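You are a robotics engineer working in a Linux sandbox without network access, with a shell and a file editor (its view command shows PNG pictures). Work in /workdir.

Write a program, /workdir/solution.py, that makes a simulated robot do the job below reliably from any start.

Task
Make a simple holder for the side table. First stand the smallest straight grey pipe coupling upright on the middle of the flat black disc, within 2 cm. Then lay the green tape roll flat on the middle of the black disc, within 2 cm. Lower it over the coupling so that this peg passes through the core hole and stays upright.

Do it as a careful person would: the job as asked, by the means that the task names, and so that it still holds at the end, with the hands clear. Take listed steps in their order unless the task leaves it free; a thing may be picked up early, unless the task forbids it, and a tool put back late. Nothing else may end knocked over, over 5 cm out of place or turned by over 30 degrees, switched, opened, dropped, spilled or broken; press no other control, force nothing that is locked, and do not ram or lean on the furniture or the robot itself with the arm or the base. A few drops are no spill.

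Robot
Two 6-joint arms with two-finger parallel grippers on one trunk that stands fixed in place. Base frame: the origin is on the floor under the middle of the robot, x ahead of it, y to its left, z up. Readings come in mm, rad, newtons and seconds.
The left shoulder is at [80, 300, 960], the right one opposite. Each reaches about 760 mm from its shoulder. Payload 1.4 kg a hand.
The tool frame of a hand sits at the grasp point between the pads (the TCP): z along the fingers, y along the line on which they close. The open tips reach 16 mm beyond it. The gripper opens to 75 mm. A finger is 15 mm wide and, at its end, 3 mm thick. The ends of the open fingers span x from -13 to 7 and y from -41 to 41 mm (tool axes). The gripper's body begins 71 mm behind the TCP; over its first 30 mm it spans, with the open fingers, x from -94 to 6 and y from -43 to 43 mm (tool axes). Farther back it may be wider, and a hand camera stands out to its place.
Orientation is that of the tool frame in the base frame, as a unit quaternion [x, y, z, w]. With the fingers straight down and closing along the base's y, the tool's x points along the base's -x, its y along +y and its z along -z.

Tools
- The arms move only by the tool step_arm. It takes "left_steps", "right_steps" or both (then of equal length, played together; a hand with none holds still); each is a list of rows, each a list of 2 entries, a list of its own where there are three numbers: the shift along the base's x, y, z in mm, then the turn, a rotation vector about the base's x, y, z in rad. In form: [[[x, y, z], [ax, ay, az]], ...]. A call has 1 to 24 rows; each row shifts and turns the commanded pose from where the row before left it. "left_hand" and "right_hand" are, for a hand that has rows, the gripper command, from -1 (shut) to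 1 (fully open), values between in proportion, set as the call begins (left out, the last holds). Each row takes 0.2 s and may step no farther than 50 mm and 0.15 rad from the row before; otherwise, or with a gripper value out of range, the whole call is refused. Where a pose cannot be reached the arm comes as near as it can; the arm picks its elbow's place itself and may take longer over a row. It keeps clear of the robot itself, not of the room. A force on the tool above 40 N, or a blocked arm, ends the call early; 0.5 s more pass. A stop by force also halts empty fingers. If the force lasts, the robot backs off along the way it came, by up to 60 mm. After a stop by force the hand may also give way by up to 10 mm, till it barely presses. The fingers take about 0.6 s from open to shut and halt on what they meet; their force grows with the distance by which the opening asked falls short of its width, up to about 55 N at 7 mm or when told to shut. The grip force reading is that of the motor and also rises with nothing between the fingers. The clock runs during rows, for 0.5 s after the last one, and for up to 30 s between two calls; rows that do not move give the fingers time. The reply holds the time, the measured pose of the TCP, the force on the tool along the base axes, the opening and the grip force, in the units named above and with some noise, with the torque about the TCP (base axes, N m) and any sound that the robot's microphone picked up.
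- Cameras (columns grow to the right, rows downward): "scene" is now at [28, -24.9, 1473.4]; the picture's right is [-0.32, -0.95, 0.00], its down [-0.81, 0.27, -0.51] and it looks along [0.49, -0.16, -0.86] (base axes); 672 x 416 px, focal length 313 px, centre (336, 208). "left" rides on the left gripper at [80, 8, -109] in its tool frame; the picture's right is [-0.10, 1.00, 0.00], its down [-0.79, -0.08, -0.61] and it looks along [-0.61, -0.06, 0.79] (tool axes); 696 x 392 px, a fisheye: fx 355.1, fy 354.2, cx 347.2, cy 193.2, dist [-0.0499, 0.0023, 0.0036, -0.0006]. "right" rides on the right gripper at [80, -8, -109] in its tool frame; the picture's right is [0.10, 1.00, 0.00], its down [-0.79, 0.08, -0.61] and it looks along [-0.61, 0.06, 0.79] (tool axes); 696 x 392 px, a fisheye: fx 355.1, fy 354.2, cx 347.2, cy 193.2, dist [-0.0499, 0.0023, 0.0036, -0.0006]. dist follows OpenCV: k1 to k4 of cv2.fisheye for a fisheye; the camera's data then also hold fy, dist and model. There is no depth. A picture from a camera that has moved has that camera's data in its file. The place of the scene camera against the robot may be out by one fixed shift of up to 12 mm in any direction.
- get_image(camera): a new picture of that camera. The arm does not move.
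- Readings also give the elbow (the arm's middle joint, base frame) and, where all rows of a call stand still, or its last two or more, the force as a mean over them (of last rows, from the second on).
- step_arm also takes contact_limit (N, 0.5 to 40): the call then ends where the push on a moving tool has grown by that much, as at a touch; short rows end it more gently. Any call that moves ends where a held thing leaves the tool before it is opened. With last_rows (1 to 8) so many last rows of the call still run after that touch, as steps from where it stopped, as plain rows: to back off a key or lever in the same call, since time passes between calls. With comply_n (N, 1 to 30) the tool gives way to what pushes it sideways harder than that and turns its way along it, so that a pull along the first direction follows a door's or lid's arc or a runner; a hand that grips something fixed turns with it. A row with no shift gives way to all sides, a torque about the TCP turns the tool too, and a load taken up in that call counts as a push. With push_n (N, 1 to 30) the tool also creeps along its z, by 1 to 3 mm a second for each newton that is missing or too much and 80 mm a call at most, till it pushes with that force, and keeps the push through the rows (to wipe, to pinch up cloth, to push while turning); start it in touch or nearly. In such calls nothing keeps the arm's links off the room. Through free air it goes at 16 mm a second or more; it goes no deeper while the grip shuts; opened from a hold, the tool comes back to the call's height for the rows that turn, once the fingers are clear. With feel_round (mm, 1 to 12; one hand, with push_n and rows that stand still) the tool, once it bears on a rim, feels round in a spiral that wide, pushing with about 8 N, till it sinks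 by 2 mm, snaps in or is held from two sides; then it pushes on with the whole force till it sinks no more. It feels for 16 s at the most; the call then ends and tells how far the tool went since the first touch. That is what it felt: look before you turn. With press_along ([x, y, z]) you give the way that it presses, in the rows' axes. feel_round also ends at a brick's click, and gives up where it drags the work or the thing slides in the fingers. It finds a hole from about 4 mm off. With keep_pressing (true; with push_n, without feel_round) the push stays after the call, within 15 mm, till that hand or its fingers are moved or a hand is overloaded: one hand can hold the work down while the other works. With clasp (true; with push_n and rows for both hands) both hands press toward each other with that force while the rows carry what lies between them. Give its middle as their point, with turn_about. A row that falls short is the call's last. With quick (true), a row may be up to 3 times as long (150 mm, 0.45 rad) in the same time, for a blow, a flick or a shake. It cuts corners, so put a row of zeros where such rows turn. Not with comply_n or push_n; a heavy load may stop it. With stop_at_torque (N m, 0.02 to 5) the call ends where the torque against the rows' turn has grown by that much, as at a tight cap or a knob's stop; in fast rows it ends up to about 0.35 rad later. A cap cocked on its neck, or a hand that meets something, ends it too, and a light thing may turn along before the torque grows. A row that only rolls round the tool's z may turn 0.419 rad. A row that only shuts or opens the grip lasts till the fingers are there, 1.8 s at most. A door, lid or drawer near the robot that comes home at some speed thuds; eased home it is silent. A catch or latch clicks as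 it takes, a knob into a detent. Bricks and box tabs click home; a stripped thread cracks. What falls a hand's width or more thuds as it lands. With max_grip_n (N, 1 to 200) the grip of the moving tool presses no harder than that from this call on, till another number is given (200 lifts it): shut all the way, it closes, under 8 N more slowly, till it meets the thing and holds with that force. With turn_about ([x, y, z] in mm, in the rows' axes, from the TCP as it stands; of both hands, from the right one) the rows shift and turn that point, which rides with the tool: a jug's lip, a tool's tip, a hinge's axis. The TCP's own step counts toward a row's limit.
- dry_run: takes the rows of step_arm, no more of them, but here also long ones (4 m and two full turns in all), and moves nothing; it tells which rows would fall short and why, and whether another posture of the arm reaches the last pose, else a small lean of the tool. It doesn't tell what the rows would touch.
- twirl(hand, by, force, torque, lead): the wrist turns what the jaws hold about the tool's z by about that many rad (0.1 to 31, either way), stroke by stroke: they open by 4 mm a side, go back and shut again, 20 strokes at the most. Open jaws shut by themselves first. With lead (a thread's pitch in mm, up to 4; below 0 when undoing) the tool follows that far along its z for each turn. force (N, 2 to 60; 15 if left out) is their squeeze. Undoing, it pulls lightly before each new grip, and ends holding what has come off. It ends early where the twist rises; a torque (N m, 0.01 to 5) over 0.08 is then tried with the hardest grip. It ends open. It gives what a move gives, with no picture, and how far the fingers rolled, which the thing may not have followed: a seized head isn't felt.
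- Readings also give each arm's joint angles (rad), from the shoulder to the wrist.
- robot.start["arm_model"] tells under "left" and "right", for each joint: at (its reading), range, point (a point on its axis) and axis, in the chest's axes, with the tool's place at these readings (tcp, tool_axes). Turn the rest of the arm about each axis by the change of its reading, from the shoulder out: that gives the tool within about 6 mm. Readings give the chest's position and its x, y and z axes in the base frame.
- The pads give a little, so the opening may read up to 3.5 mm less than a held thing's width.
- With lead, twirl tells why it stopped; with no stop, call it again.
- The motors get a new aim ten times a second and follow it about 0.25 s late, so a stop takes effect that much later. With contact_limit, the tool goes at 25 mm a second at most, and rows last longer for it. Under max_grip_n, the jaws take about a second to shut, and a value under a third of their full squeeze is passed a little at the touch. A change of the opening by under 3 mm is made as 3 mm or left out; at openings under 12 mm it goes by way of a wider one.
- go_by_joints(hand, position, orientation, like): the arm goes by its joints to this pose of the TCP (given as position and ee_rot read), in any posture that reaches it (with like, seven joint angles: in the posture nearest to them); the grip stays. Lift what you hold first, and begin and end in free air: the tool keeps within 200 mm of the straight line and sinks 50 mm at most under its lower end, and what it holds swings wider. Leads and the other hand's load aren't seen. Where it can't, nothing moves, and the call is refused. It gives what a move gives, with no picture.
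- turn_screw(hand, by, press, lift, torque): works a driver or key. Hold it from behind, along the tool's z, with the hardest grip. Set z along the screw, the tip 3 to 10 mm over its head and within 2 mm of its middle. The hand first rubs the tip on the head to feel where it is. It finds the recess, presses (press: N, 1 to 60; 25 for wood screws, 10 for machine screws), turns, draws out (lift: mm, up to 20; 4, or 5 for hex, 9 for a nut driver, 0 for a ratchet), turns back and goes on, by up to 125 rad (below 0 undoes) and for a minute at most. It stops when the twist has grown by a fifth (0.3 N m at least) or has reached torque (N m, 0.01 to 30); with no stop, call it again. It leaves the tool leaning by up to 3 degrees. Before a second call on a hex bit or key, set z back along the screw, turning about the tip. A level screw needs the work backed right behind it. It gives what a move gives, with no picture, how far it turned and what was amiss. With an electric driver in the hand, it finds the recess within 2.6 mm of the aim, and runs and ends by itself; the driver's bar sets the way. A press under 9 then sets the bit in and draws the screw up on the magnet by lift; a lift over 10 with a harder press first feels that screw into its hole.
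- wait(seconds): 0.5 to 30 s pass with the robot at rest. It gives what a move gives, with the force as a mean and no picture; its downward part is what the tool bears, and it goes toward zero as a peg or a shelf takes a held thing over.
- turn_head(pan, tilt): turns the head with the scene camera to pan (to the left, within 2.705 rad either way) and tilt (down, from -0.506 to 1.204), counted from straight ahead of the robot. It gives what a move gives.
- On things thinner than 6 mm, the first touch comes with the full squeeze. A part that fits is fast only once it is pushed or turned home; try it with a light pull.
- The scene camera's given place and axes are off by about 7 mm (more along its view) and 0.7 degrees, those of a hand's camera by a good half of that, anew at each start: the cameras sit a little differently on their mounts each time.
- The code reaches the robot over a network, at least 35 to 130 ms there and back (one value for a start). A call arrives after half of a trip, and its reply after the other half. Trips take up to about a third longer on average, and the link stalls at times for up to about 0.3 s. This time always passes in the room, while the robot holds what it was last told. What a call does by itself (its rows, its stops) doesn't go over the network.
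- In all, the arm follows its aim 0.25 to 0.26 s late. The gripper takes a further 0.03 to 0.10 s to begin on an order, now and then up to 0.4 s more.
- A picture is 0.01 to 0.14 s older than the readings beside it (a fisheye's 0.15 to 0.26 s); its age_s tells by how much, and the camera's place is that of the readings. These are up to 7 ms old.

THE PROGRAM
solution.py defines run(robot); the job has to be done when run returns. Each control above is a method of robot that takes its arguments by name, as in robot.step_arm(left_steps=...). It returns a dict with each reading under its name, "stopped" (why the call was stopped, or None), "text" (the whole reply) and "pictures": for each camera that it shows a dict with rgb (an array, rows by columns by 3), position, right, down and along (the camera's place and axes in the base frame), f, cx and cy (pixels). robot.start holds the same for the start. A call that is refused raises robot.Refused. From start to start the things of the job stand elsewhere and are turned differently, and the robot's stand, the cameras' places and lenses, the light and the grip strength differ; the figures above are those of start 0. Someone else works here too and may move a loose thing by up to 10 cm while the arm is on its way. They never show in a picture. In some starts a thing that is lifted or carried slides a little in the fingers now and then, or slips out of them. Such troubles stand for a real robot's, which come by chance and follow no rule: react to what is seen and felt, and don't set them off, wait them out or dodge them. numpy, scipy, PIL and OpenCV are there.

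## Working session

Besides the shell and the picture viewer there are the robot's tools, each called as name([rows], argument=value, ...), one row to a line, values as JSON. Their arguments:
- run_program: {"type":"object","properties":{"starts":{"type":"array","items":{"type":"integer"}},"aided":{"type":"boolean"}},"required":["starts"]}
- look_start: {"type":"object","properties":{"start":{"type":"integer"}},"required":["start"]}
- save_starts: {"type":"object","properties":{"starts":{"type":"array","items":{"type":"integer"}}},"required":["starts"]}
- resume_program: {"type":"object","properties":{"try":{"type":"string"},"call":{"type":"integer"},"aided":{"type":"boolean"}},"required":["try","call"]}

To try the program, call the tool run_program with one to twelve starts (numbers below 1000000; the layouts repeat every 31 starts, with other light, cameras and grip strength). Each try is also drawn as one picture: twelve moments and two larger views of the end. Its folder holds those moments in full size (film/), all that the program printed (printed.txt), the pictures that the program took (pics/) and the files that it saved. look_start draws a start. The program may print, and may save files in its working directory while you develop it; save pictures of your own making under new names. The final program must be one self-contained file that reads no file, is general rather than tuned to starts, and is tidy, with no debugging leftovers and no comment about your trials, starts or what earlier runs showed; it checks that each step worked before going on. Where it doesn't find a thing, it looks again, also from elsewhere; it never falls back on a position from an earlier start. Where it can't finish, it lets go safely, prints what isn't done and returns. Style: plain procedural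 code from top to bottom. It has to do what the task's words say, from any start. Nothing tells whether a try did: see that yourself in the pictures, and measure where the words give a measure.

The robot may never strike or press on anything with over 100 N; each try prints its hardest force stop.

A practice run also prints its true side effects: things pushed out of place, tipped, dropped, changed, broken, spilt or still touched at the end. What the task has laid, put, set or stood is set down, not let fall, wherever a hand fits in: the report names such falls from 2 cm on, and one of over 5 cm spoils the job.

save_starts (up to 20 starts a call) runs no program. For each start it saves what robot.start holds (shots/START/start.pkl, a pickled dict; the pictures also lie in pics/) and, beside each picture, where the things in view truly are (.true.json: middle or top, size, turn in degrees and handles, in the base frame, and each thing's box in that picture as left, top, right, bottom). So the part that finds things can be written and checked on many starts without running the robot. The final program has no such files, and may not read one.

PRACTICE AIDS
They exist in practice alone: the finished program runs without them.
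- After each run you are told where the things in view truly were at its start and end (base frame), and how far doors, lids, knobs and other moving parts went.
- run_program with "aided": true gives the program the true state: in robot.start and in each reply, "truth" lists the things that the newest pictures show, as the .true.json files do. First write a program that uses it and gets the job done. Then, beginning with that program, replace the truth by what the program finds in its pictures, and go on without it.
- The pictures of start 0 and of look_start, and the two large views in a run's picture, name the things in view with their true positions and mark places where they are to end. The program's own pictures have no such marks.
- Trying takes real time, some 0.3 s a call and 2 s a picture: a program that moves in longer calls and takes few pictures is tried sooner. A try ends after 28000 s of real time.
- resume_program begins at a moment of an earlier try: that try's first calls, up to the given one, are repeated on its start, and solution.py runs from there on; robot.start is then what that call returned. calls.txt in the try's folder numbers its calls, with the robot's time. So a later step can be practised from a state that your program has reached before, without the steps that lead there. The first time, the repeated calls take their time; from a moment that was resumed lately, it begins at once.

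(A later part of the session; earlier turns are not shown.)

run_program(starts=[0], aided=true)

```text
start 0: the program ran to its end; ended at 426 s after 360 calls; force stops 0; side effects: none; picture: runs/005_start0/film.png
truly, at the start (base frame, mm): pipe coupling middle [640.0, 51.0, 880.0], turned 164.0 degrees; reactor disc middle [542.0, -119.0, 863.0], turned -95.0 degrees; insulating tape middle [530.0, -340.0, 869.0], turned -176.0 degrees; thread tape middle [730.0, -396.0, 868.0], turned -180.0 degrees
truly, at the end (base frame, mm): pipe coupling middle [538.0, -118.0, 886.0], turned 127.0 degrees; reactor disc middle [542.0, -119.0, 863.0], turned -95.0 degrees; insulating tape middle [539.0, -117.0, 876.0], turned -148.0 degrees
8, -119.2, 899.2] F [0.1, 0.0, 3.7] g 59.4 33.0 
    341 t399 r cmd [-0.4  0.7 -3. ] [0. 0. 0.] at [539.7, -117.8, 896.7] F [-4.4, -2.8, 1.1] g 59.4 32.7 
    342 t400 r cmd [ 0.4 -0.3 -3. ] [0. 0. 0.] at [540.6, -117.8, 894.9] F [0.7, 0.5, 1.8] g 59.4 32.5 
    343 t401 r cmd [-0.3 -0.3 -3. ] [0. 0. 0.] at [540.3, -118.0, 891.8] F [0.9, -0.6, 0.9] g 59.4 32.6 
    344 t402 r cmd [-0.1 -0.1 -3. ] [0. 0. 0.] at [539.8, -118.4, 889.5] F [0.3, -1.2, 2.1] g 59.4 32.4 
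    345 t402 r cmd [ 0.3  0.1 -3. ] [0. 0. 0.] at [539.7, -117.9, 886.6] F [-3.5, -1.4, 1.2] g 59.4 33.1 
    346 t404 r cmd [0.  0.  3.4] [0. 0. 0.] at [539.8, -118.0, 886.8] F [-2.2, -0.9, 0.1] g 59.4 32.6 
  pic 60 roll OK foot [ 542.  -116.8  866.1] moved [ 0.1  0.  -0.1] lean [-0.  -0.2] share 0.67 56 err [ 3.   0.2 -0.4] tilt 0
  load in tool [11.  -0.4 17.8] [-62.1   3.1 -78.4] slack 112 tilt 38.6
let_go call 348
    349 t407 r cmd [0. 0. 0.] [0. 0. 0.] at [539.8, -117.8, 886.8] F [-1.8, -0.2, 0.6] g 75.0 0.2 
    350 t408 r cmd [ 0.  0. 12.] [0. 0. 0.] at [537.9, -118.7, 889.7] F [-1.7, -1.3, -0.5] g 75.0 0.1 
    351 t409 r cmd [-31.8 -14.6  40. ] [0. 0. 0.] at [510.4, -130.7, 932.1] F [5.7, 2.8, 0.4] g 75.0 0.0 
park call 351
park call 351
    352 t411 r cmd [ 0.   0.  61.5] [0. 0. 0.] at [507.1, -132.5, 988.9] F [0.5, 0.7, -1.3] g 75.0 0.1 
    353 t414 r cmd [-247.1 -267.5    4.7] [ -0.7  28.4 -47.6] at [261.8, -400.4, 1001.6] F [0.2, -0.2, 0.2] g 75.0 0.0 
scene {'disc': array([ 532. , -123.3,  858.3]), 'edge': np.float64(470.0), 'roll': array([ 528.3, -120.2,  858.3]), 'clutter': 131}
    356 t419 r cmd [157.8 235.   -8. ] [ -0.6 -14.6  46.6] at [414.8, -167.1, 992.1] F [-3.0, -2.4, -1.7] g 75.0 0.0 
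    357 t421 r cmd [0. 0. 0.] [0. 0. 0.] at [414.9, -167.0, 992.2] F [-3.5, -1.8, -1.6] g 75.0 0.1 
  pic 62 disc OK foot [ 537.4 -103.3  859.3] moved [ 5.4 20.   0.7] lean [1.3 0.7] share 0.97 121 err [-4.6 15.6  0.4] tilt 0
  pic 62 roll OK foot [ 535.9 -105.   865.8] moved [-3.2  1.4  0.3] lean [ 0. -0.] share 0.87 73 err [-3.1 12.  -0.7] tilt 0
  pic 62 peg OK foot [ 535.1 -106.4  865.8] moved [-0.8 -1.4  0.1] lean [ 0. -0.] share 0.69 22 err [-2.9 11.6 -0.6] tilt 1
inspected right lean [-1.2 -0.4  1.7] top 859.5 mount [  80.4   -6.2 -108.1] 82
PLAN None
park call 359
    360 t426 r cmd [-154.9 -233.1    2.3] [  2.1  15.4 -46.5] at [264.4, -397.6, 997.1] F [-1.7, 1.9, -2.4] g 75.0 0.0 
Done: the peg stands on the middle of the disc, with the roll around it.
cpu 13 calls 360 pics 62
```

View /workdir/runs/005_start0/film.png

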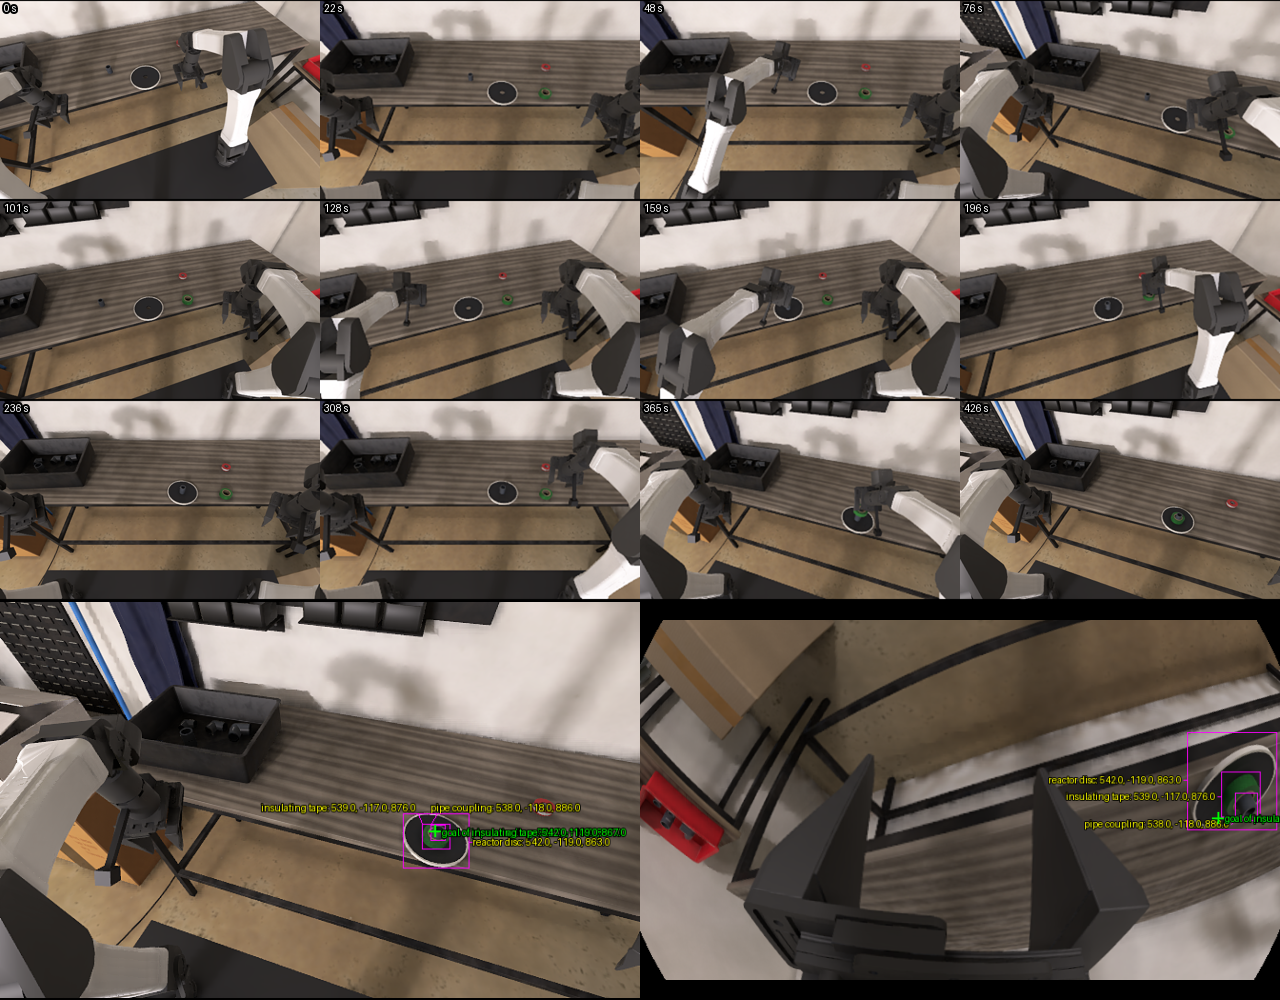

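```bash
cd /workdir/runs/005_start0; grep -v '^    ' printed.txt | cut -c1-170
```

```text
park call 0
park call 2
scene {'disc': array([ 533.5, -118.1,  857.3]), 'edge': np.float64(470.0), 'roll': array([ 520.3, -340.3,  857.3]), 'peg': array([633.6,  53.6, 857.3]), 'clutter': 152}
  pic 2 disc OK foot [ 544.3 -115.2  862.9] moved [10.8  2.9  2.9] lean [-2.   1.3] share 0.98 120 err [2.4 4.  4. ] tilt 0
  pic 2 roll NO foot [497.2 -90.2 868.2] moved [-50.   20.1   0. ] lean [-0.  0.] share 0.07 6 err [-32.8 249.8   8.7] tilt 0
  pic 2 peg NO foot [ 525.4 -123.6  868.2] moved [-21.9 -13.3   0. ] lean [ 0. -0.] share 0.17 15 err [-114.6 -174.6    7.8] tilt 0
inspected left lean [-2.1  0.4  1. ] top 862.2 mount [  82.    10.3 -111.4] 69
park call 10
  pic 3 disc OK foot [ 540.6 -110.4  858.2] moved [-6.7 -0.1 -1.8] lean [-1.8 -0.4] share 0.98 124 err [-1.4  8.7 -0.7] tilt 0
  pic 3 roll NO foot [517.5 -93.3 865. ] moved [-22.2  12.8   0. ] lean [0. 0.] share 0.00 0 err [-12.5 246.7   5.5] tilt 0
  pic 3 peg NO foot [ 521.7 -172.3  865. ] moved [-18.1 -66.2  -0. ] lean [ 0. -0.] share 0.25 22 err [-118.3 -223.3    4.6] tilt 0
inspected right lean [-1.6 -0.3  0.8] top 859.0 mount [  80.3   -6.5 -108.1] 78
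PLAN ('left', 'peg', 'cost 0.4', 'tilt 46', array([ 539.7, -106.1,  868.2]), None, 'swing', np.float64(0.0), np.float64(0.0))
park call 15
pick_up call 16
  pic 4 peg OK foot [642.7  53.7 860.5] moved [  2.8 -11.9  -1.7] lean [-1.   0.4] share 0.95 84 err [2.8 3.  0.1] tilt 0
  pic 5 peg OK foot [640.9  49.8 861.6] moved [-1.7 -3.9  1.1] lean [-1.3  0. ] share 0.95 84 err [ 0.9 -0.8  1.2] tilt 0
  pic 6 peg OK foot [640.2  48.  861.9] moved [-0.7 -1.7  0.3] lean [-1.6 -0.1] share 0.92 66 err [ 0.2 -2.4  1.5] tilt 0
  pic 7 peg OK foot [643.8  46.2 859.7] moved [ 3.5 -1.8 -2.2] lean [-1.   0.2] share 0.74 53 err [ 3.9 -4.5 -0.7] tilt 0
  pic 8 peg OK foot [642.8  46.4 860.6] moved [-0.9  0.2  0.9] lean [-1.1  0.3] share 0.85 61 err [ 3.  -4.2  0.2] tilt 0
stand_peg call 37
carry call 37
Setback: the left hand was stopped: stopped in row 2 (left hand): the held thing left the tool; the commanded pose is now the measured one.
recover call 39
let_go call 39
park call 42
recover call 43
park call 43
park call 43
park call 43
scene {'disc': array([ 532. , -123.3,  858.4]), 'edge': np.float64(470.0), 'roll': array([ 520.7, -345.6,  858.4]), 'peg': array([624. ,  49.6, 858.4]), 'clutter': 125}
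  pic 10 disc OK foot [ 538.  -105.   858.8] moved [ 6.  18.3 -0.3] lean [-0.1  0.1] share 0.98 124 err [-4.  14.  -0.1] tilt 0
  pic 10 roll NO foot [ 481.4 -104.6  865.1] moved [-56.9   0.3   0. ] lean [0. 0.] share 0.00 0 err [-48.6 235.4   5.6] tilt 0
  pic 10 peg NO foot [ 520.6 -171.   865.1] moved [-17.7 -66.1   0. ] lean [ 0. -0.] share 0.18 16 err [-113.4 -224.     4.7] tilt 0
inspected right lean [-1.7 -0.5  0.8] top 859.1 mount [  80.2   -6.3 -108.2] 79
PLAN ('left', 'peg', 'cost 0.3', 'tilt 46', array([ 538.3, -104.8,  868.2]), None, 'swing', np.float64(0.0), np.float64(0.0))
park call 49
pick_up call 50
  pic 11 peg OK foot [636.2  55.  860.6] moved [  6.  -13.1  -1.6] lean [-1.1  0.6] share 0.97 85 err [2.4 2.3 0.2] tilt 0
  pic 12 peg NO foot [623.4  51.8 853.7] moved [-12.9  -3.2  -6.8] lean [-1.1  0.6] share 0.06 5 err [-15.4 -63.8  -6.7] tilt 0
Setback: the peg isn't where it was.
recover call 58
park call 58
recover call 61
park call 61
park call 61
park call 61
scene {'disc': array([ 534.2, -113.3,  856.8]), 'edge': np.float64(470.0), 'roll': array([ 520.4, -334.7,  856.8]), 'peg': array([632.3, 123. , 856.8]), 'clutter': 130}
  pic 14 disc OK foot [ 539.4 -103.8  859.2] moved [5.2 9.5 0.1] lean [0.1 0.1] share 0.98 124 err [-2.6 15.2  0.3] tilt 0
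  pic 14 roll NO foot [ 494.  -122.4  865.2] moved [-45.6 -18.3   0. ] lean [0. 0.] share 0.00 0 err [-36.  217.6   5.7] tilt 0
  pic 14 peg NO foot [ 512.2 -172.2  865.2] moved [-27.3 -68.1  -0. ] lean [ 0. -0.] share 0.23 20 err [-126.8 -288.2    4.8] tilt 0
inspected right lean [-1.5 -0.5  0.7] top 859.2 mount [  80.2   -6.3 -108.2] 79
PLAN ('left', 'peg', 'cost 0.3', 'tilt 46', array([ 539.5, -104.1,  868.2]), None, 'swing', np.float64(-0.0), np.float64(0.0))
park call 67
pick_up call 68
  pic 15 peg OK foot [642.2 119.3 859.6] moved [  4.6 -12.9  -2.6] lean [-0.7  0.3] share 0.93 82 err [ 3.3  3.5 -0.8] tilt 0
  pic 16 peg OK foot [639.7 115.4 860.9] moved [-2.5 -3.9  1.3] lean [-1.   0.3] share 0.93 82 err [ 0.8 -0.3  0.5] tilt 0
  pic 17 peg OK foot [639.1 113.6 861.5] moved [-0.6 -1.8  0.6] lean [-1.4 -0. ] share 0.92 66 err [ 0.1 -1.9  1.1] tilt 0
  pic 18 peg OK foot [642.8 112.4 859.3] moved [ 3.7 -1.2 -2.2] lean [-0.9  0.3] share 0.75 54 err [ 3.9 -3.3 -1.1] tilt 0
stand_peg call 87
carry call 87
  pic 19 peg OK foot [638.9 112.2 890. ] moved [-3.1  0.1  1. ] lean [2.2 3.8] share 0.74 53 err [ 2.2 -2.5  1.5] tilt 1
  load in tool [22.2 -0.7 27.2] [-76.1  -0.7 -64.9] slack 43 tilt 45.3
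  pic 20 peg OK foot [488.9 -64.7 893.7] moved [ 2.8 -4.2 -1.2] lean [-3.1 -1.1] share 0.64 46 err [ 3.5 -6.6  1.3] tilt 3
  load in tool [19.9 -2.1 31.7] [-72.5   2.3 -68.8] slack 107 tilt 49.4
  pic 20 disc OK foot [ 544.1 -117.2  863.7] moved [  4.6 -13.    1.5] lean [-1.3  0.9] share 0.82 90 err [2.2 1.9 4.8] tilt 0
  pic 21 peg OK foot [ 537.2 -109.2  893.6] moved [-1.5  2.   0.6] lean [1.2 0.4] share 0.67 48 err [ 1.3 -4.6  1.2] tilt 1
  load in tool [21.2 -1.5 29.5] [-74.4   0.8 -66.8] slack 34 tilt 47.0
  pic 21 disc OK foot [ 541.9 -119.9  863.5] moved [-3.3 -4.2  0.2] lean [ 0.1 -0. ] share 0.74 57 err [-0.1 -0.9  4.6] tilt 0
lower call 101
  pic 22 peg OK foot [ 543.7 -122.4  868.4] moved [ 1.  -1.7 -0.3] lean [-1.7 -0.4] share 0.62 45 err [ 3.6 -4.8  2. ] tilt 0
  load in tool [20.1 -2.2 31.1] [-72.    3.1 -69.4] slack 32 tilt 47.5
  pic 22 disc OK foot [ 542.3 -120.   864.4] moved [ 0.4 -0.   0.9] lean [-0.3 -0.2] share 0.75 80 err [ 0.3 -1.   5.5] tilt 0
let_go call 108
park call 111
park call 113
scene {'disc': array([ 533.9, -113.3,  857.2]), 'edge': np.float64(470.0), 'roll': array([ 520.1, -334.7,  857.2]), 'peg': array([ 528.6, -110.2,  857.2]), 'clutter': 137
  pic 24 disc OK foot [ 539.7 -104.5  859.2] moved [ 5.8  8.8 -0.1] lean [-0.  -0.2] share 0.98 123 err [-2.3 14.5  0.3] tilt 0
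  pic 24 roll NO foot [507.5 -68.  864.9] moved [-31.9  36.4   0. ] lean [0. 0.] share 0.00 0 err [-22.5 272.    5.4] tilt 0
  pic 24 peg OK foot [ 537.8 -102.1  864.9] moved [-1.6  2.3  0.1] lean [0.1 0. ] share 0.59 52 err [-2.2 14.9 -1.5] tilt 0
inspected right lean [-1.6 -0.3  0.7] top 858.9 mount [  80.3   -6.3 -108.1] 80
PLAN ('right', 'roll', 'cost 0.0', 'tilt 38', array([ 537.8, -102.1,  864.9]), None, 'swing', np.float64(-0.0), np.float64(0.0))
pick_up call 119
  pic 25 roll OK foot [ 532.7 -334.7  858.6] moved [ 7.1 -8.9 -0.2] lean [-1.6  0.2] share 0.93 78 err [ 2.7  5.6 -0.9] tilt 0
  pic 26 roll OK foot [ 532.1 -342.2  858.9] moved [-0.6 -7.6  0.3] lean [-2.2  0.1] share 0.98 82 err [ 2.1 -1.9 -0.6] tilt 0
  pic 27 roll OK foot [ 532.  -343.9  858.5] moved [-0.1 -1.7 -0.4] lean [-2.3 -0. ] share 0.92 77 err [ 2.  -3.6 -1. ] tilt 0
  pic 28 roll OK foot [ 531.4 -343.8  858.3] moved [-0.6  0.2 -0.1] lean [-2.5  0. ] share 0.86 70 err [ 1.4 -3.3 -1.2] tilt 0
thread_roll call 136
carry call 136
  pic 30 roll OK foot [ 531.9 -345.3  891.7] moved [-0.3 -0.2  0.2] lean [0.3 0.2] share 0.83 70 err [ 1.9 -2.4 -0.8] tilt 3
  load in tool [11.2 -0.2 16.2] [-62.    2.7 -78.4] slack 136 tilt 38.2
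  pic 31 roll OK foot [ 454.1 -137.   892.6] moved [-0.2 -0.1  0.1] lean [ 0.2 -0.1] share 0.86 72 err [ 3.1 -0.1 -0.9] tilt 1
  load in tool [11.3 -0.3 16. ] [-62.2   2.4 -78.3] slack 180 tilt 38.6
  pic 31 disc OK foot [ 543.5 -109.6  860. ] moved [ 4.1 -5.2  1.2] lean [-1.1 -0.9] share 0.81 46 err [1.4 9.5 1.1] tilt 0
  pic 31 peg NO foot [ 541.2 -106.1  864.9] moved [ 0.1  0.2 -0.3] lean [-0. -0.] share 0.76 16 err [ 1.2 10.9 -1.5] tilt 0
Setback: the peg isn't standing on the middle of the disc.
recover call 147
park call 147
recover call 147
carry call 149
  pic 32 roll OK foot [ 454.2 -135.5  890.6] moved [ 0.1 -0.1 -0. ] lean [ 0.  -0.4] share 0.85 71 err [ 3.1  0.5 -0.9] tilt 1
  load in tool [11.3 -0.4 16. ] [-62.1   2.8 -78.3] slack 183 tilt 38.8
lower call 156
let_go call 173
park call 176
park call 178
park call 178
scene {'disc': array([ 533. , -118. ,  857.8]), 'edge': np.float64(470.0), 'roll': array([ 517. , -341.8,  857.8]), 'peg': array([ 527.5, -114. ,  857.8]), 'clutter': 131
  pic 34 disc OK foot [ 536.7 -103.1  857.9] moved [ 3.7 14.9 -1.3] lean [1.  1.1] share 0.94 119 err [-5.3 15.8 -1. ] tilt 0
  pic 34 roll NO foot [ 470.9 -121.3  865.2] moved [-68.3 -15.8   0. ] lean [0. 0.] share 0.00 0 err [-55.1 219.7   5.7] tilt 0
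  pic 34 peg OK foot [ 537.4 -103.2  865.3] moved [-1.7  2.3  0.1] lean [0. 0.] share 0.62 55 err [-2.6 13.8 -1.1] tilt 0
inspected right lean [-1.5 -0.6  1.1] top 859.2 mount [  80.4   -6.2 -108.1] 82
PLAN ('right', 'roll', 'cost 0.0', 'tilt 38', array([ 537.4, -103.2,  865.2]), None, 'swing', np.float64(0.0), np.float64(0.0))
pick_up call 184
  pic 35 roll OK foot [ 530.1 -337.5  858.5] moved [ 6.9 -8.3 -0.6] lean [-1.6 -0.4] share 0.94 79 err [ 4.1  3.8 -1. ] tilt 0
  pic 36 roll OK foot [ 528.  -343.5  858.9] moved [-2.1 -6.   0.4] lean [-2.2 -0.2] share 0.89 75 err [ 2.  -2.1 -0.6] tilt 0
  pic 37 roll OK foot [ 527.7 -345.2  858.9] moved [-0.3 -1.7 -0.1] lean [-2.2 -0.3] share 0.94 79 err [ 1.7 -3.8 -0.6] tilt 0
  pic 38 roll OK foot [ 527.5 -343.8  858.7] moved [-0.3  1.3 -0.2] lean [-2.2 -0.3] share 0.95 76 err [ 1.4 -2.5 -0.8] tilt 0
thread_roll call 205
carry call 205
  pic 39 roll OK foot [ 527.8 -345.5  891.6] moved [ 0.1 -0.5  0.1] lean [-0.3  1.2] share 0.87 73 err [ 1.9 -3.4 -0.9] tilt 2
  load in tool [11.5 -0.5 18.7] [-61.3   3.6 -78.9] slack 133 tilt 36.8
  pic 40 roll OK foot [ 456.1 -138.8  888.9] moved [ 0.5  0.6 -3.1] lean [ 2.6 -3. ] share 0.89 75 err [ 3.6  0.8 -0.7] tilt 4
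  load in tool [12.8 -0.2 21.5] [-56.    1.6 -82.9] slack 176 tilt 37.9
  pic 40 disc OK foot [ 543.3 -110.1  860.3] moved [ 4.1 -4.6  1.2] lean [-1. -1.] share 0.88 44 err [1.2 9.  1.4] tilt 0
  pic 40 peg OK foot [ 547.5 -103.3  864. ] moved [ 6.8  3.4 -1.3] lean [0. 0.] share 0.86 24 err [ 7.5 13.6 -2.4] tilt 0
  pic 41 roll OK foot [ 486.8 -126.   927. ] moved [-0.3 -0.1  0. ] lean [ 1.  -1.3] share 0.86 72 err [ 2.6 -0.2 -0.5] tilt 2
  load in tool [13.  -0.3 21.3] [-55.6   1.7 -83.1] slack 118 tilt 35.4
  pic 41 disc OK foot [ 543.9 -112.5  859. ] moved [ 1.5 -3.4 -0.4] lean [0.1 0.1] share 0.92 71 err [1.9 6.5 0.1] tilt 0
  pic 41 peg NO foot [ 543.8 -109.3  863.6] moved [-5.4 -2.5 -0.2] lean [ 0. -0.] share 0.78 14 err [ 3.8  7.7 -2.8] tilt 0
Setback: the peg isn't standing on the middle of the disc.
recover call 217
park call 217
recover call 217
carry call 218
  pic 42 roll OK foot [ 488.3 -125.6  894.9] moved [-0.1 -0.1  0. ] lean [-0.3 -0.2] share 0.89 75 err [ 2.2  0.5 -0.6] tilt 0
  load in tool [13.1 -0.3 21.2] [-55.6   1.6 -83.1] slack 125 tilt 33.9
lower call 226
let_go call 243
park call 246
park call 248
park call 248
scene {'disc': array([ 532.3, -123.4,  857.8]), 'edge': np.float64(470.0), 'roll': array([ 516.2, -347.3,  857.8]), 'peg': array([ 527.8, -119.9,  857.8]), 'clutter': 127
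  pic 44 disc OK foot [ 537.4 -103.6  858.8] moved [ 5.1 19.8 -0.4] lean [0.9 0.6] share 0.94 116 err [-4.6 15.3 -0.1] tilt 0
  pic 44 roll NO foot [ 477.4 -107.4  865.1] moved [-61.4  -1.7   0. ] lean [0. 0.] share 0.00 0 err [-48.6 233.6   5.6] tilt 0
  pic 44 peg OK foot [ 536.8 -103.6  865.2] moved [-2.1  2.2  0.1] lean [0.1 0.1] share 0.60 53 err [-3.2 13.4 -1.2] tilt 0
inspected right lean [-1.4 -0.4  1.4] top 859.1 mount [  80.4   -6.2 -108.1] 82
PLAN ('right', 'roll', 'cost 0.0', 'tilt 38', array([ 536.8, -103.6,  865.1]), None, 'swing', np.float64(0.0), np.float64(0.0))
pick_up call 254
  pic 46 roll OK foot [ 527.8 -337.   859. ] moved [ 5.  -7.3 -0.1] lean [-1.4  0.2] share 0.89 75 err [ 1.8  4.2 -0.5] tilt 0
  pic 47 roll OK foot [ 528.9 -343.3  859.6] moved [ 1.1 -6.3  0.5] lean [-2.1 -0.3] share 0.87 73 err [ 2.8 -1.9  0. ] tilt 0
  pic 48 roll OK foot [ 527.2 -344.8  859.2] moved [-1.7 -1.5 -0.4] lean [-2.  -0.2] share 0.87 73 err [ 1.2 -3.4 -0.3] tilt 0
  pic 49 roll OK foot [ 527.2 -344.5  858.5] moved [-0.   0.2 -0.7] lean [-2.1 -0.2] share 0.91 75 err [ 1.1 -3.2 -1. ] tilt 0
thread_roll call 278
carry call 278
  pic 50 roll OK foot [ 526.8 -346.1  892.4] moved [-0.2 -0.5  0.2] lean [-0.2  0.1] share 0.88 74 err [ 1.8 -2.1 -1.1] tilt 2
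  load in tool [10.9 -0.5 17.9] [-62.3   3.3 -78.1] slack 142 tilt 38.5
  pic 52 roll OK foot [ 453.6 -137.3  890.3] moved [0.2 0.  0. ] lean [0.2 0.1] share 0.89 75 err [ 3.6  0.6 -1.2] tilt 2
  load in tool [10.8 -0.5 18. ] [-62.4   2.9 -78.1] slack 182 tilt 38.7
  pic 52 disc OK foot [ 543.9 -110.8  860.2] moved [ 5.1 -5.1  1. ] lean [-1.  -0.9] share 0.87 47 err [1.8 8.2 1.3] tilt 0
  pic 52 peg OK foot [ 547.  -104.7  864.3] moved [ 6.   3.1 -0.9] lean [ 0. -0.] share 0.73 19 err [ 7.  12.3 -2.1] tilt 0
  pic 53 roll OK foot [ 488.1 -128.9  927.6] moved [-0.   0.1 -0.1] lean [ 0.5 -1.1] share 0.86 72 err [ 3.9 -1.  -1.9] tilt 1
  load in tool [10.8 -0.4 18.1] [-62.1   3.2 -78.3] slack 139 tilt 39.7
  pic 53 disc OK foot [ 544.8 -114.8  858.4] moved [ 1.7 -4.9 -0.8] lean [-0.3  0.1] share 0.90 70 err [ 2.8  4.3 -0.5] tilt 0
  pic 53 peg OK foot [ 543.1 -112.1  864.3] moved [-5.7 -3.   0.6] lean [-0.  0.] share 0.72 26 err [ 3.1  4.9 -2.1] tilt 0
lower call 295
  pic 54 roll OK foot [ 543.6 -113.5  922.3] moved [-0.2 -0.2  0.1] lean [-0.  0.] share 0.90 76 err [ 3.6 -2.5 -1.2] tilt 0
  load in tool [10.9 -0.5 17.8] [-62.2   3.2 -78.3] slack 86 tilt 38.5
  pic 54 peg OK foot [ 546.3 -117.2  863.8] moved [ 3.2 -5.2 -0.5] lean [0.1 0.1] share 0.62 42 err [ 6.4 -0.3 -2.6] tilt 0
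line_up call 298
  pic 55 roll OK foot [ 546.6 -117.2  922.3] moved [ 0.1  0.1 -0. ] lean [-0.1 -0. ] share 0.87 73 err [ 3.6 -2.2 -1.2] tilt 0
  load in tool [10.8 -0.5 18. ] [-62.2   3.3 -78.3] slack 85 tilt 38.5
  pic 55 peg OK foot [ 544.4 -118.6  865.2] moved [-2.  -1.4  1.4] lean [0.1 0.1] share 0.65 45 err [ 4.4 -1.7 -1.2] tilt 0
line_up call 302
  pic 56 roll OK foot [ 544.9 -119.1  919.8] moved [ 0.   0.1 -0. ] lean [-0.3  0.4] share 0.86 72 err [ 4.  -2.  -0.7] tilt 1
  load in tool [10.8 -0.4 18. ] [-62.1   3.1 -78.3] slack 85 tilt 37.9
  pic 56 peg OK foot [ 543.2 -119.2  865.9] moved [-1.2 -0.5  0.7] lean [0. 0.] share 0.70 43 err [ 3.2 -2.2 -0.5] tilt 0
line_up call 307
lower call 308
  pic 57 roll OK foot [ 540.9 -120.3  914.1] moved [-0.1 -0.  -0. ] lean [-0.3  1.2] share 0.89 75 err [ 4.1 -1.2 -0.4] tilt 1
  load in tool [10.9 -0.4 18. ] [-62.1   2.8 -78.3] slack 88 tilt 37.2
  pic 57 peg OK foot [ 543.7 -117.5  865.5] moved [ 0.6  1.6 -0.4] lean [0. 0.] share 0.59 26 err [ 3.7 -0.5 -0.9] tilt 0
line_up call 311
  pic 58 roll OK foot [ 544.  -117.3  918.1] moved [ 0.2  0.  -0.1] lean [-0.2  0.5] share 0.86 72 err [ 3.  -0.3 -0.4] tilt 1
  load in tool [10.8 -0.5 18.1] [-62.    3.  -78.4] slack 86 tilt 37.8
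  pic 58 peg OK foot [ 542.3 -117.1  866.5] moved [-1.4  0.4  1. ] lean [0.1 0. ] share 0.60 32 err [ 2.3 -0.1  0.1] tilt 0
line_up call 316
lower call 320
  pic 59 roll OK foot [ 540.3 -118.   894.5] moved [-0.5 -0.1  0.2] lean [-0.2  0.4] share 0.83 70 err [ 2.4  0.1 -1. ] tilt 1
  load in tool [11.  -0.4 17.6] [-62.2   2.9 -78.2] slack 100 tilt 38.1
lower call 333
  pic 60 roll OK foot [ 542.  -116.8  866.1] moved [ 0.1  0.  -0.1] lean [-0.  -0.2] share 0.67 56 err [ 3.   0.2 -0.4] tilt 0
  load in tool [11.  -0.4 17.8] [-62.1   3.1 -78.4] slack 112 tilt 38.6
let_go call 348
park call 351
park call 351
scene {'disc': array([ 532. , -123.3,  858.3]), 'edge': np.float64(470.0), 'roll': array([ 528.3, -120.2,  858.3]), 'clutter': 131}
  pic 62 disc OK foot [ 537.4 -103.3  859.3] moved [ 5.4 20.   0.7] lean [1.3 0.7] share 0.97 121 err [-4.6 15.6  0.4] tilt 0
  pic 62 roll OK foot [ 535.9 -105.   865.8] moved [-3.2  1.4  0.3] lean [ 0. -0.] share 0.87 73 err [-3.1 12.  -0.7] tilt 0
  pic 62 peg OK foot [ 535.1 -106.4  865.8] moved [-0.8 -1.4  0.1] lean [ 0. -0.] share 0.69 22 err [-2.9 11.6 -0.6] tilt 1
inspected right lean [-1.2 -0.4  1.7] top 859.5 mount [  80.4   -6.2 -108.1] 82
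PLAN None
park call 359
Done: the peg stands on the middle of the disc, with the roll around it.
cpu 13 calls 360 pics 62
```

```bash
cd /workdir/dev; cat > crop.py <<'E'
import sys,cv2,numpy as np
run=sys.argv[1];ns=[int(a) for a in sys.argv[2:]];ims=[]
for n in ns:
    i=cv2.imread(f'{run}/fit{n:02d}.jpg')[260:784,380:1000].copy();cv2.putText(i,str(n),(5,25),0,.9,(0,255,255),2);ims.append(i)
while len(ims)%3: ims.append(ims[0]*0)
cv2.imwrite('/tmp/m.png',np.vstack([np.hstack(ims[i:i+3]) for i in range(0,len(ims),3)]))
E
python3 crop.py ../runs/005_start0 7 19 22 24 31 54 57 59 62; sed -n '/stand_peg call 37/,/recover call 43/p' ../runs/005_start0/printed.txt; grep -B8 'stand_peg call 37' ../runs/005_start0/printed.txt
```

```text
stand_peg call 37
carry call 37
    38 t58 l cmd [-10.3   4.5  33.6] [0. 0. 0.] at [630.1, 51.4, 911.7] F [5.4, -1.4, -2.4] g 29.2 32.9 
    39 t59 l cmd [-0.2 -0.7 14.1] [ 0.5 -1.5 -0. ] at [629.3, 52.8, 924.9] F [-9.5, 3.4, -2.4] g 10.3 0.0 stopped in row 2 (left hand): the held thing left the tool; the commanded pose is now the measured one
Setback: the left hand was stopped: stopped in row 2 (left hand): the held thing left the tool; the commanded pose is now the measured one.
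recover call 39
let_go call 39
    40 t62 l cmd [0. 0. 0.] [0. 0. 0.] at [629.4, 52.3, 925.2] F [-1.7, -0.2, 0.1] g 51.7 0.0 
    41 t63 l cmd [ 0.  0. 12.] [0. 0. 0.] at [629.0, 51.7, 935.7] F [-7.9, 4.1, -2.7] g 51.7 0.1 
    42 t64 l cmd [-32.6  12.8  40. ] [0. 0. 0.] at [599.3, 64.7, 972.5] F [6.7, -3.0, 0.2] g 51.7 0.0 
park call 42
    43 t69 l cmd [-339.3  335.3   24.7] [-2.1 37.1 47.2] at [258.2, 400.5, 999.4] F [0.9, 0.3, 0.1] g 51.7 0.0 
recover call 43
    28 t47 l cmd [ -1.7  -1.  -11.4] [0. 0. 0.] at [636.4, 50.2, 897.3] F [1.5, 0.9, 1.8] g 52.1 0.0 
    29 t48 l cmd [-0.3 -0.4 -2. ] [0. 0. 0.] at [636.7, 50.1, 896.9] F [0.6, 0.8, 1.7] g 52.1 0.0 
  pic 7 peg OK foot [643.8  46.2 859.7] moved [ 3.5 -1.8 -2.2] lean [-1.   0.2] share 0.74 53 err [ 3.9 -4.5 -0.7] tilt 0
    32 t51 l cmd [ 3.1 -2.  -3.7] [0. 0. 0.] at [637.9, 48.7, 887.0] F [-4.6, 3.0, 1.1] g 52.1 0.1 
    33 t52 l cmd [ 1.9 -0.8  6.2] [0. 0. 0.] at [641.7, 47.1, 896.0] F [-6.3, 3.5, 0.4] g 52.1 0.0 
    34 t53 l cmd [-2.   0.9 -2.9] [0. 0. 0.] at [640.5, 47.3, 892.3] F [2.0, -1.0, 2.1] g 52.1 0.0 
  pic 8 peg OK foot [642.8  46.4 860.6] moved [-0.9  0.2  0.9] lean [-1.1  0.3] share 0.85 61 err [ 3.  -4.2  0.2] tilt 0
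    37 t56 l cmd [0. 0. 0.] [0. 0. 0.] at [640.4, 46.8, 892.2] F [1.3, 1.1, 1.0] g 29.2 32.2 
stand_peg call 37
```

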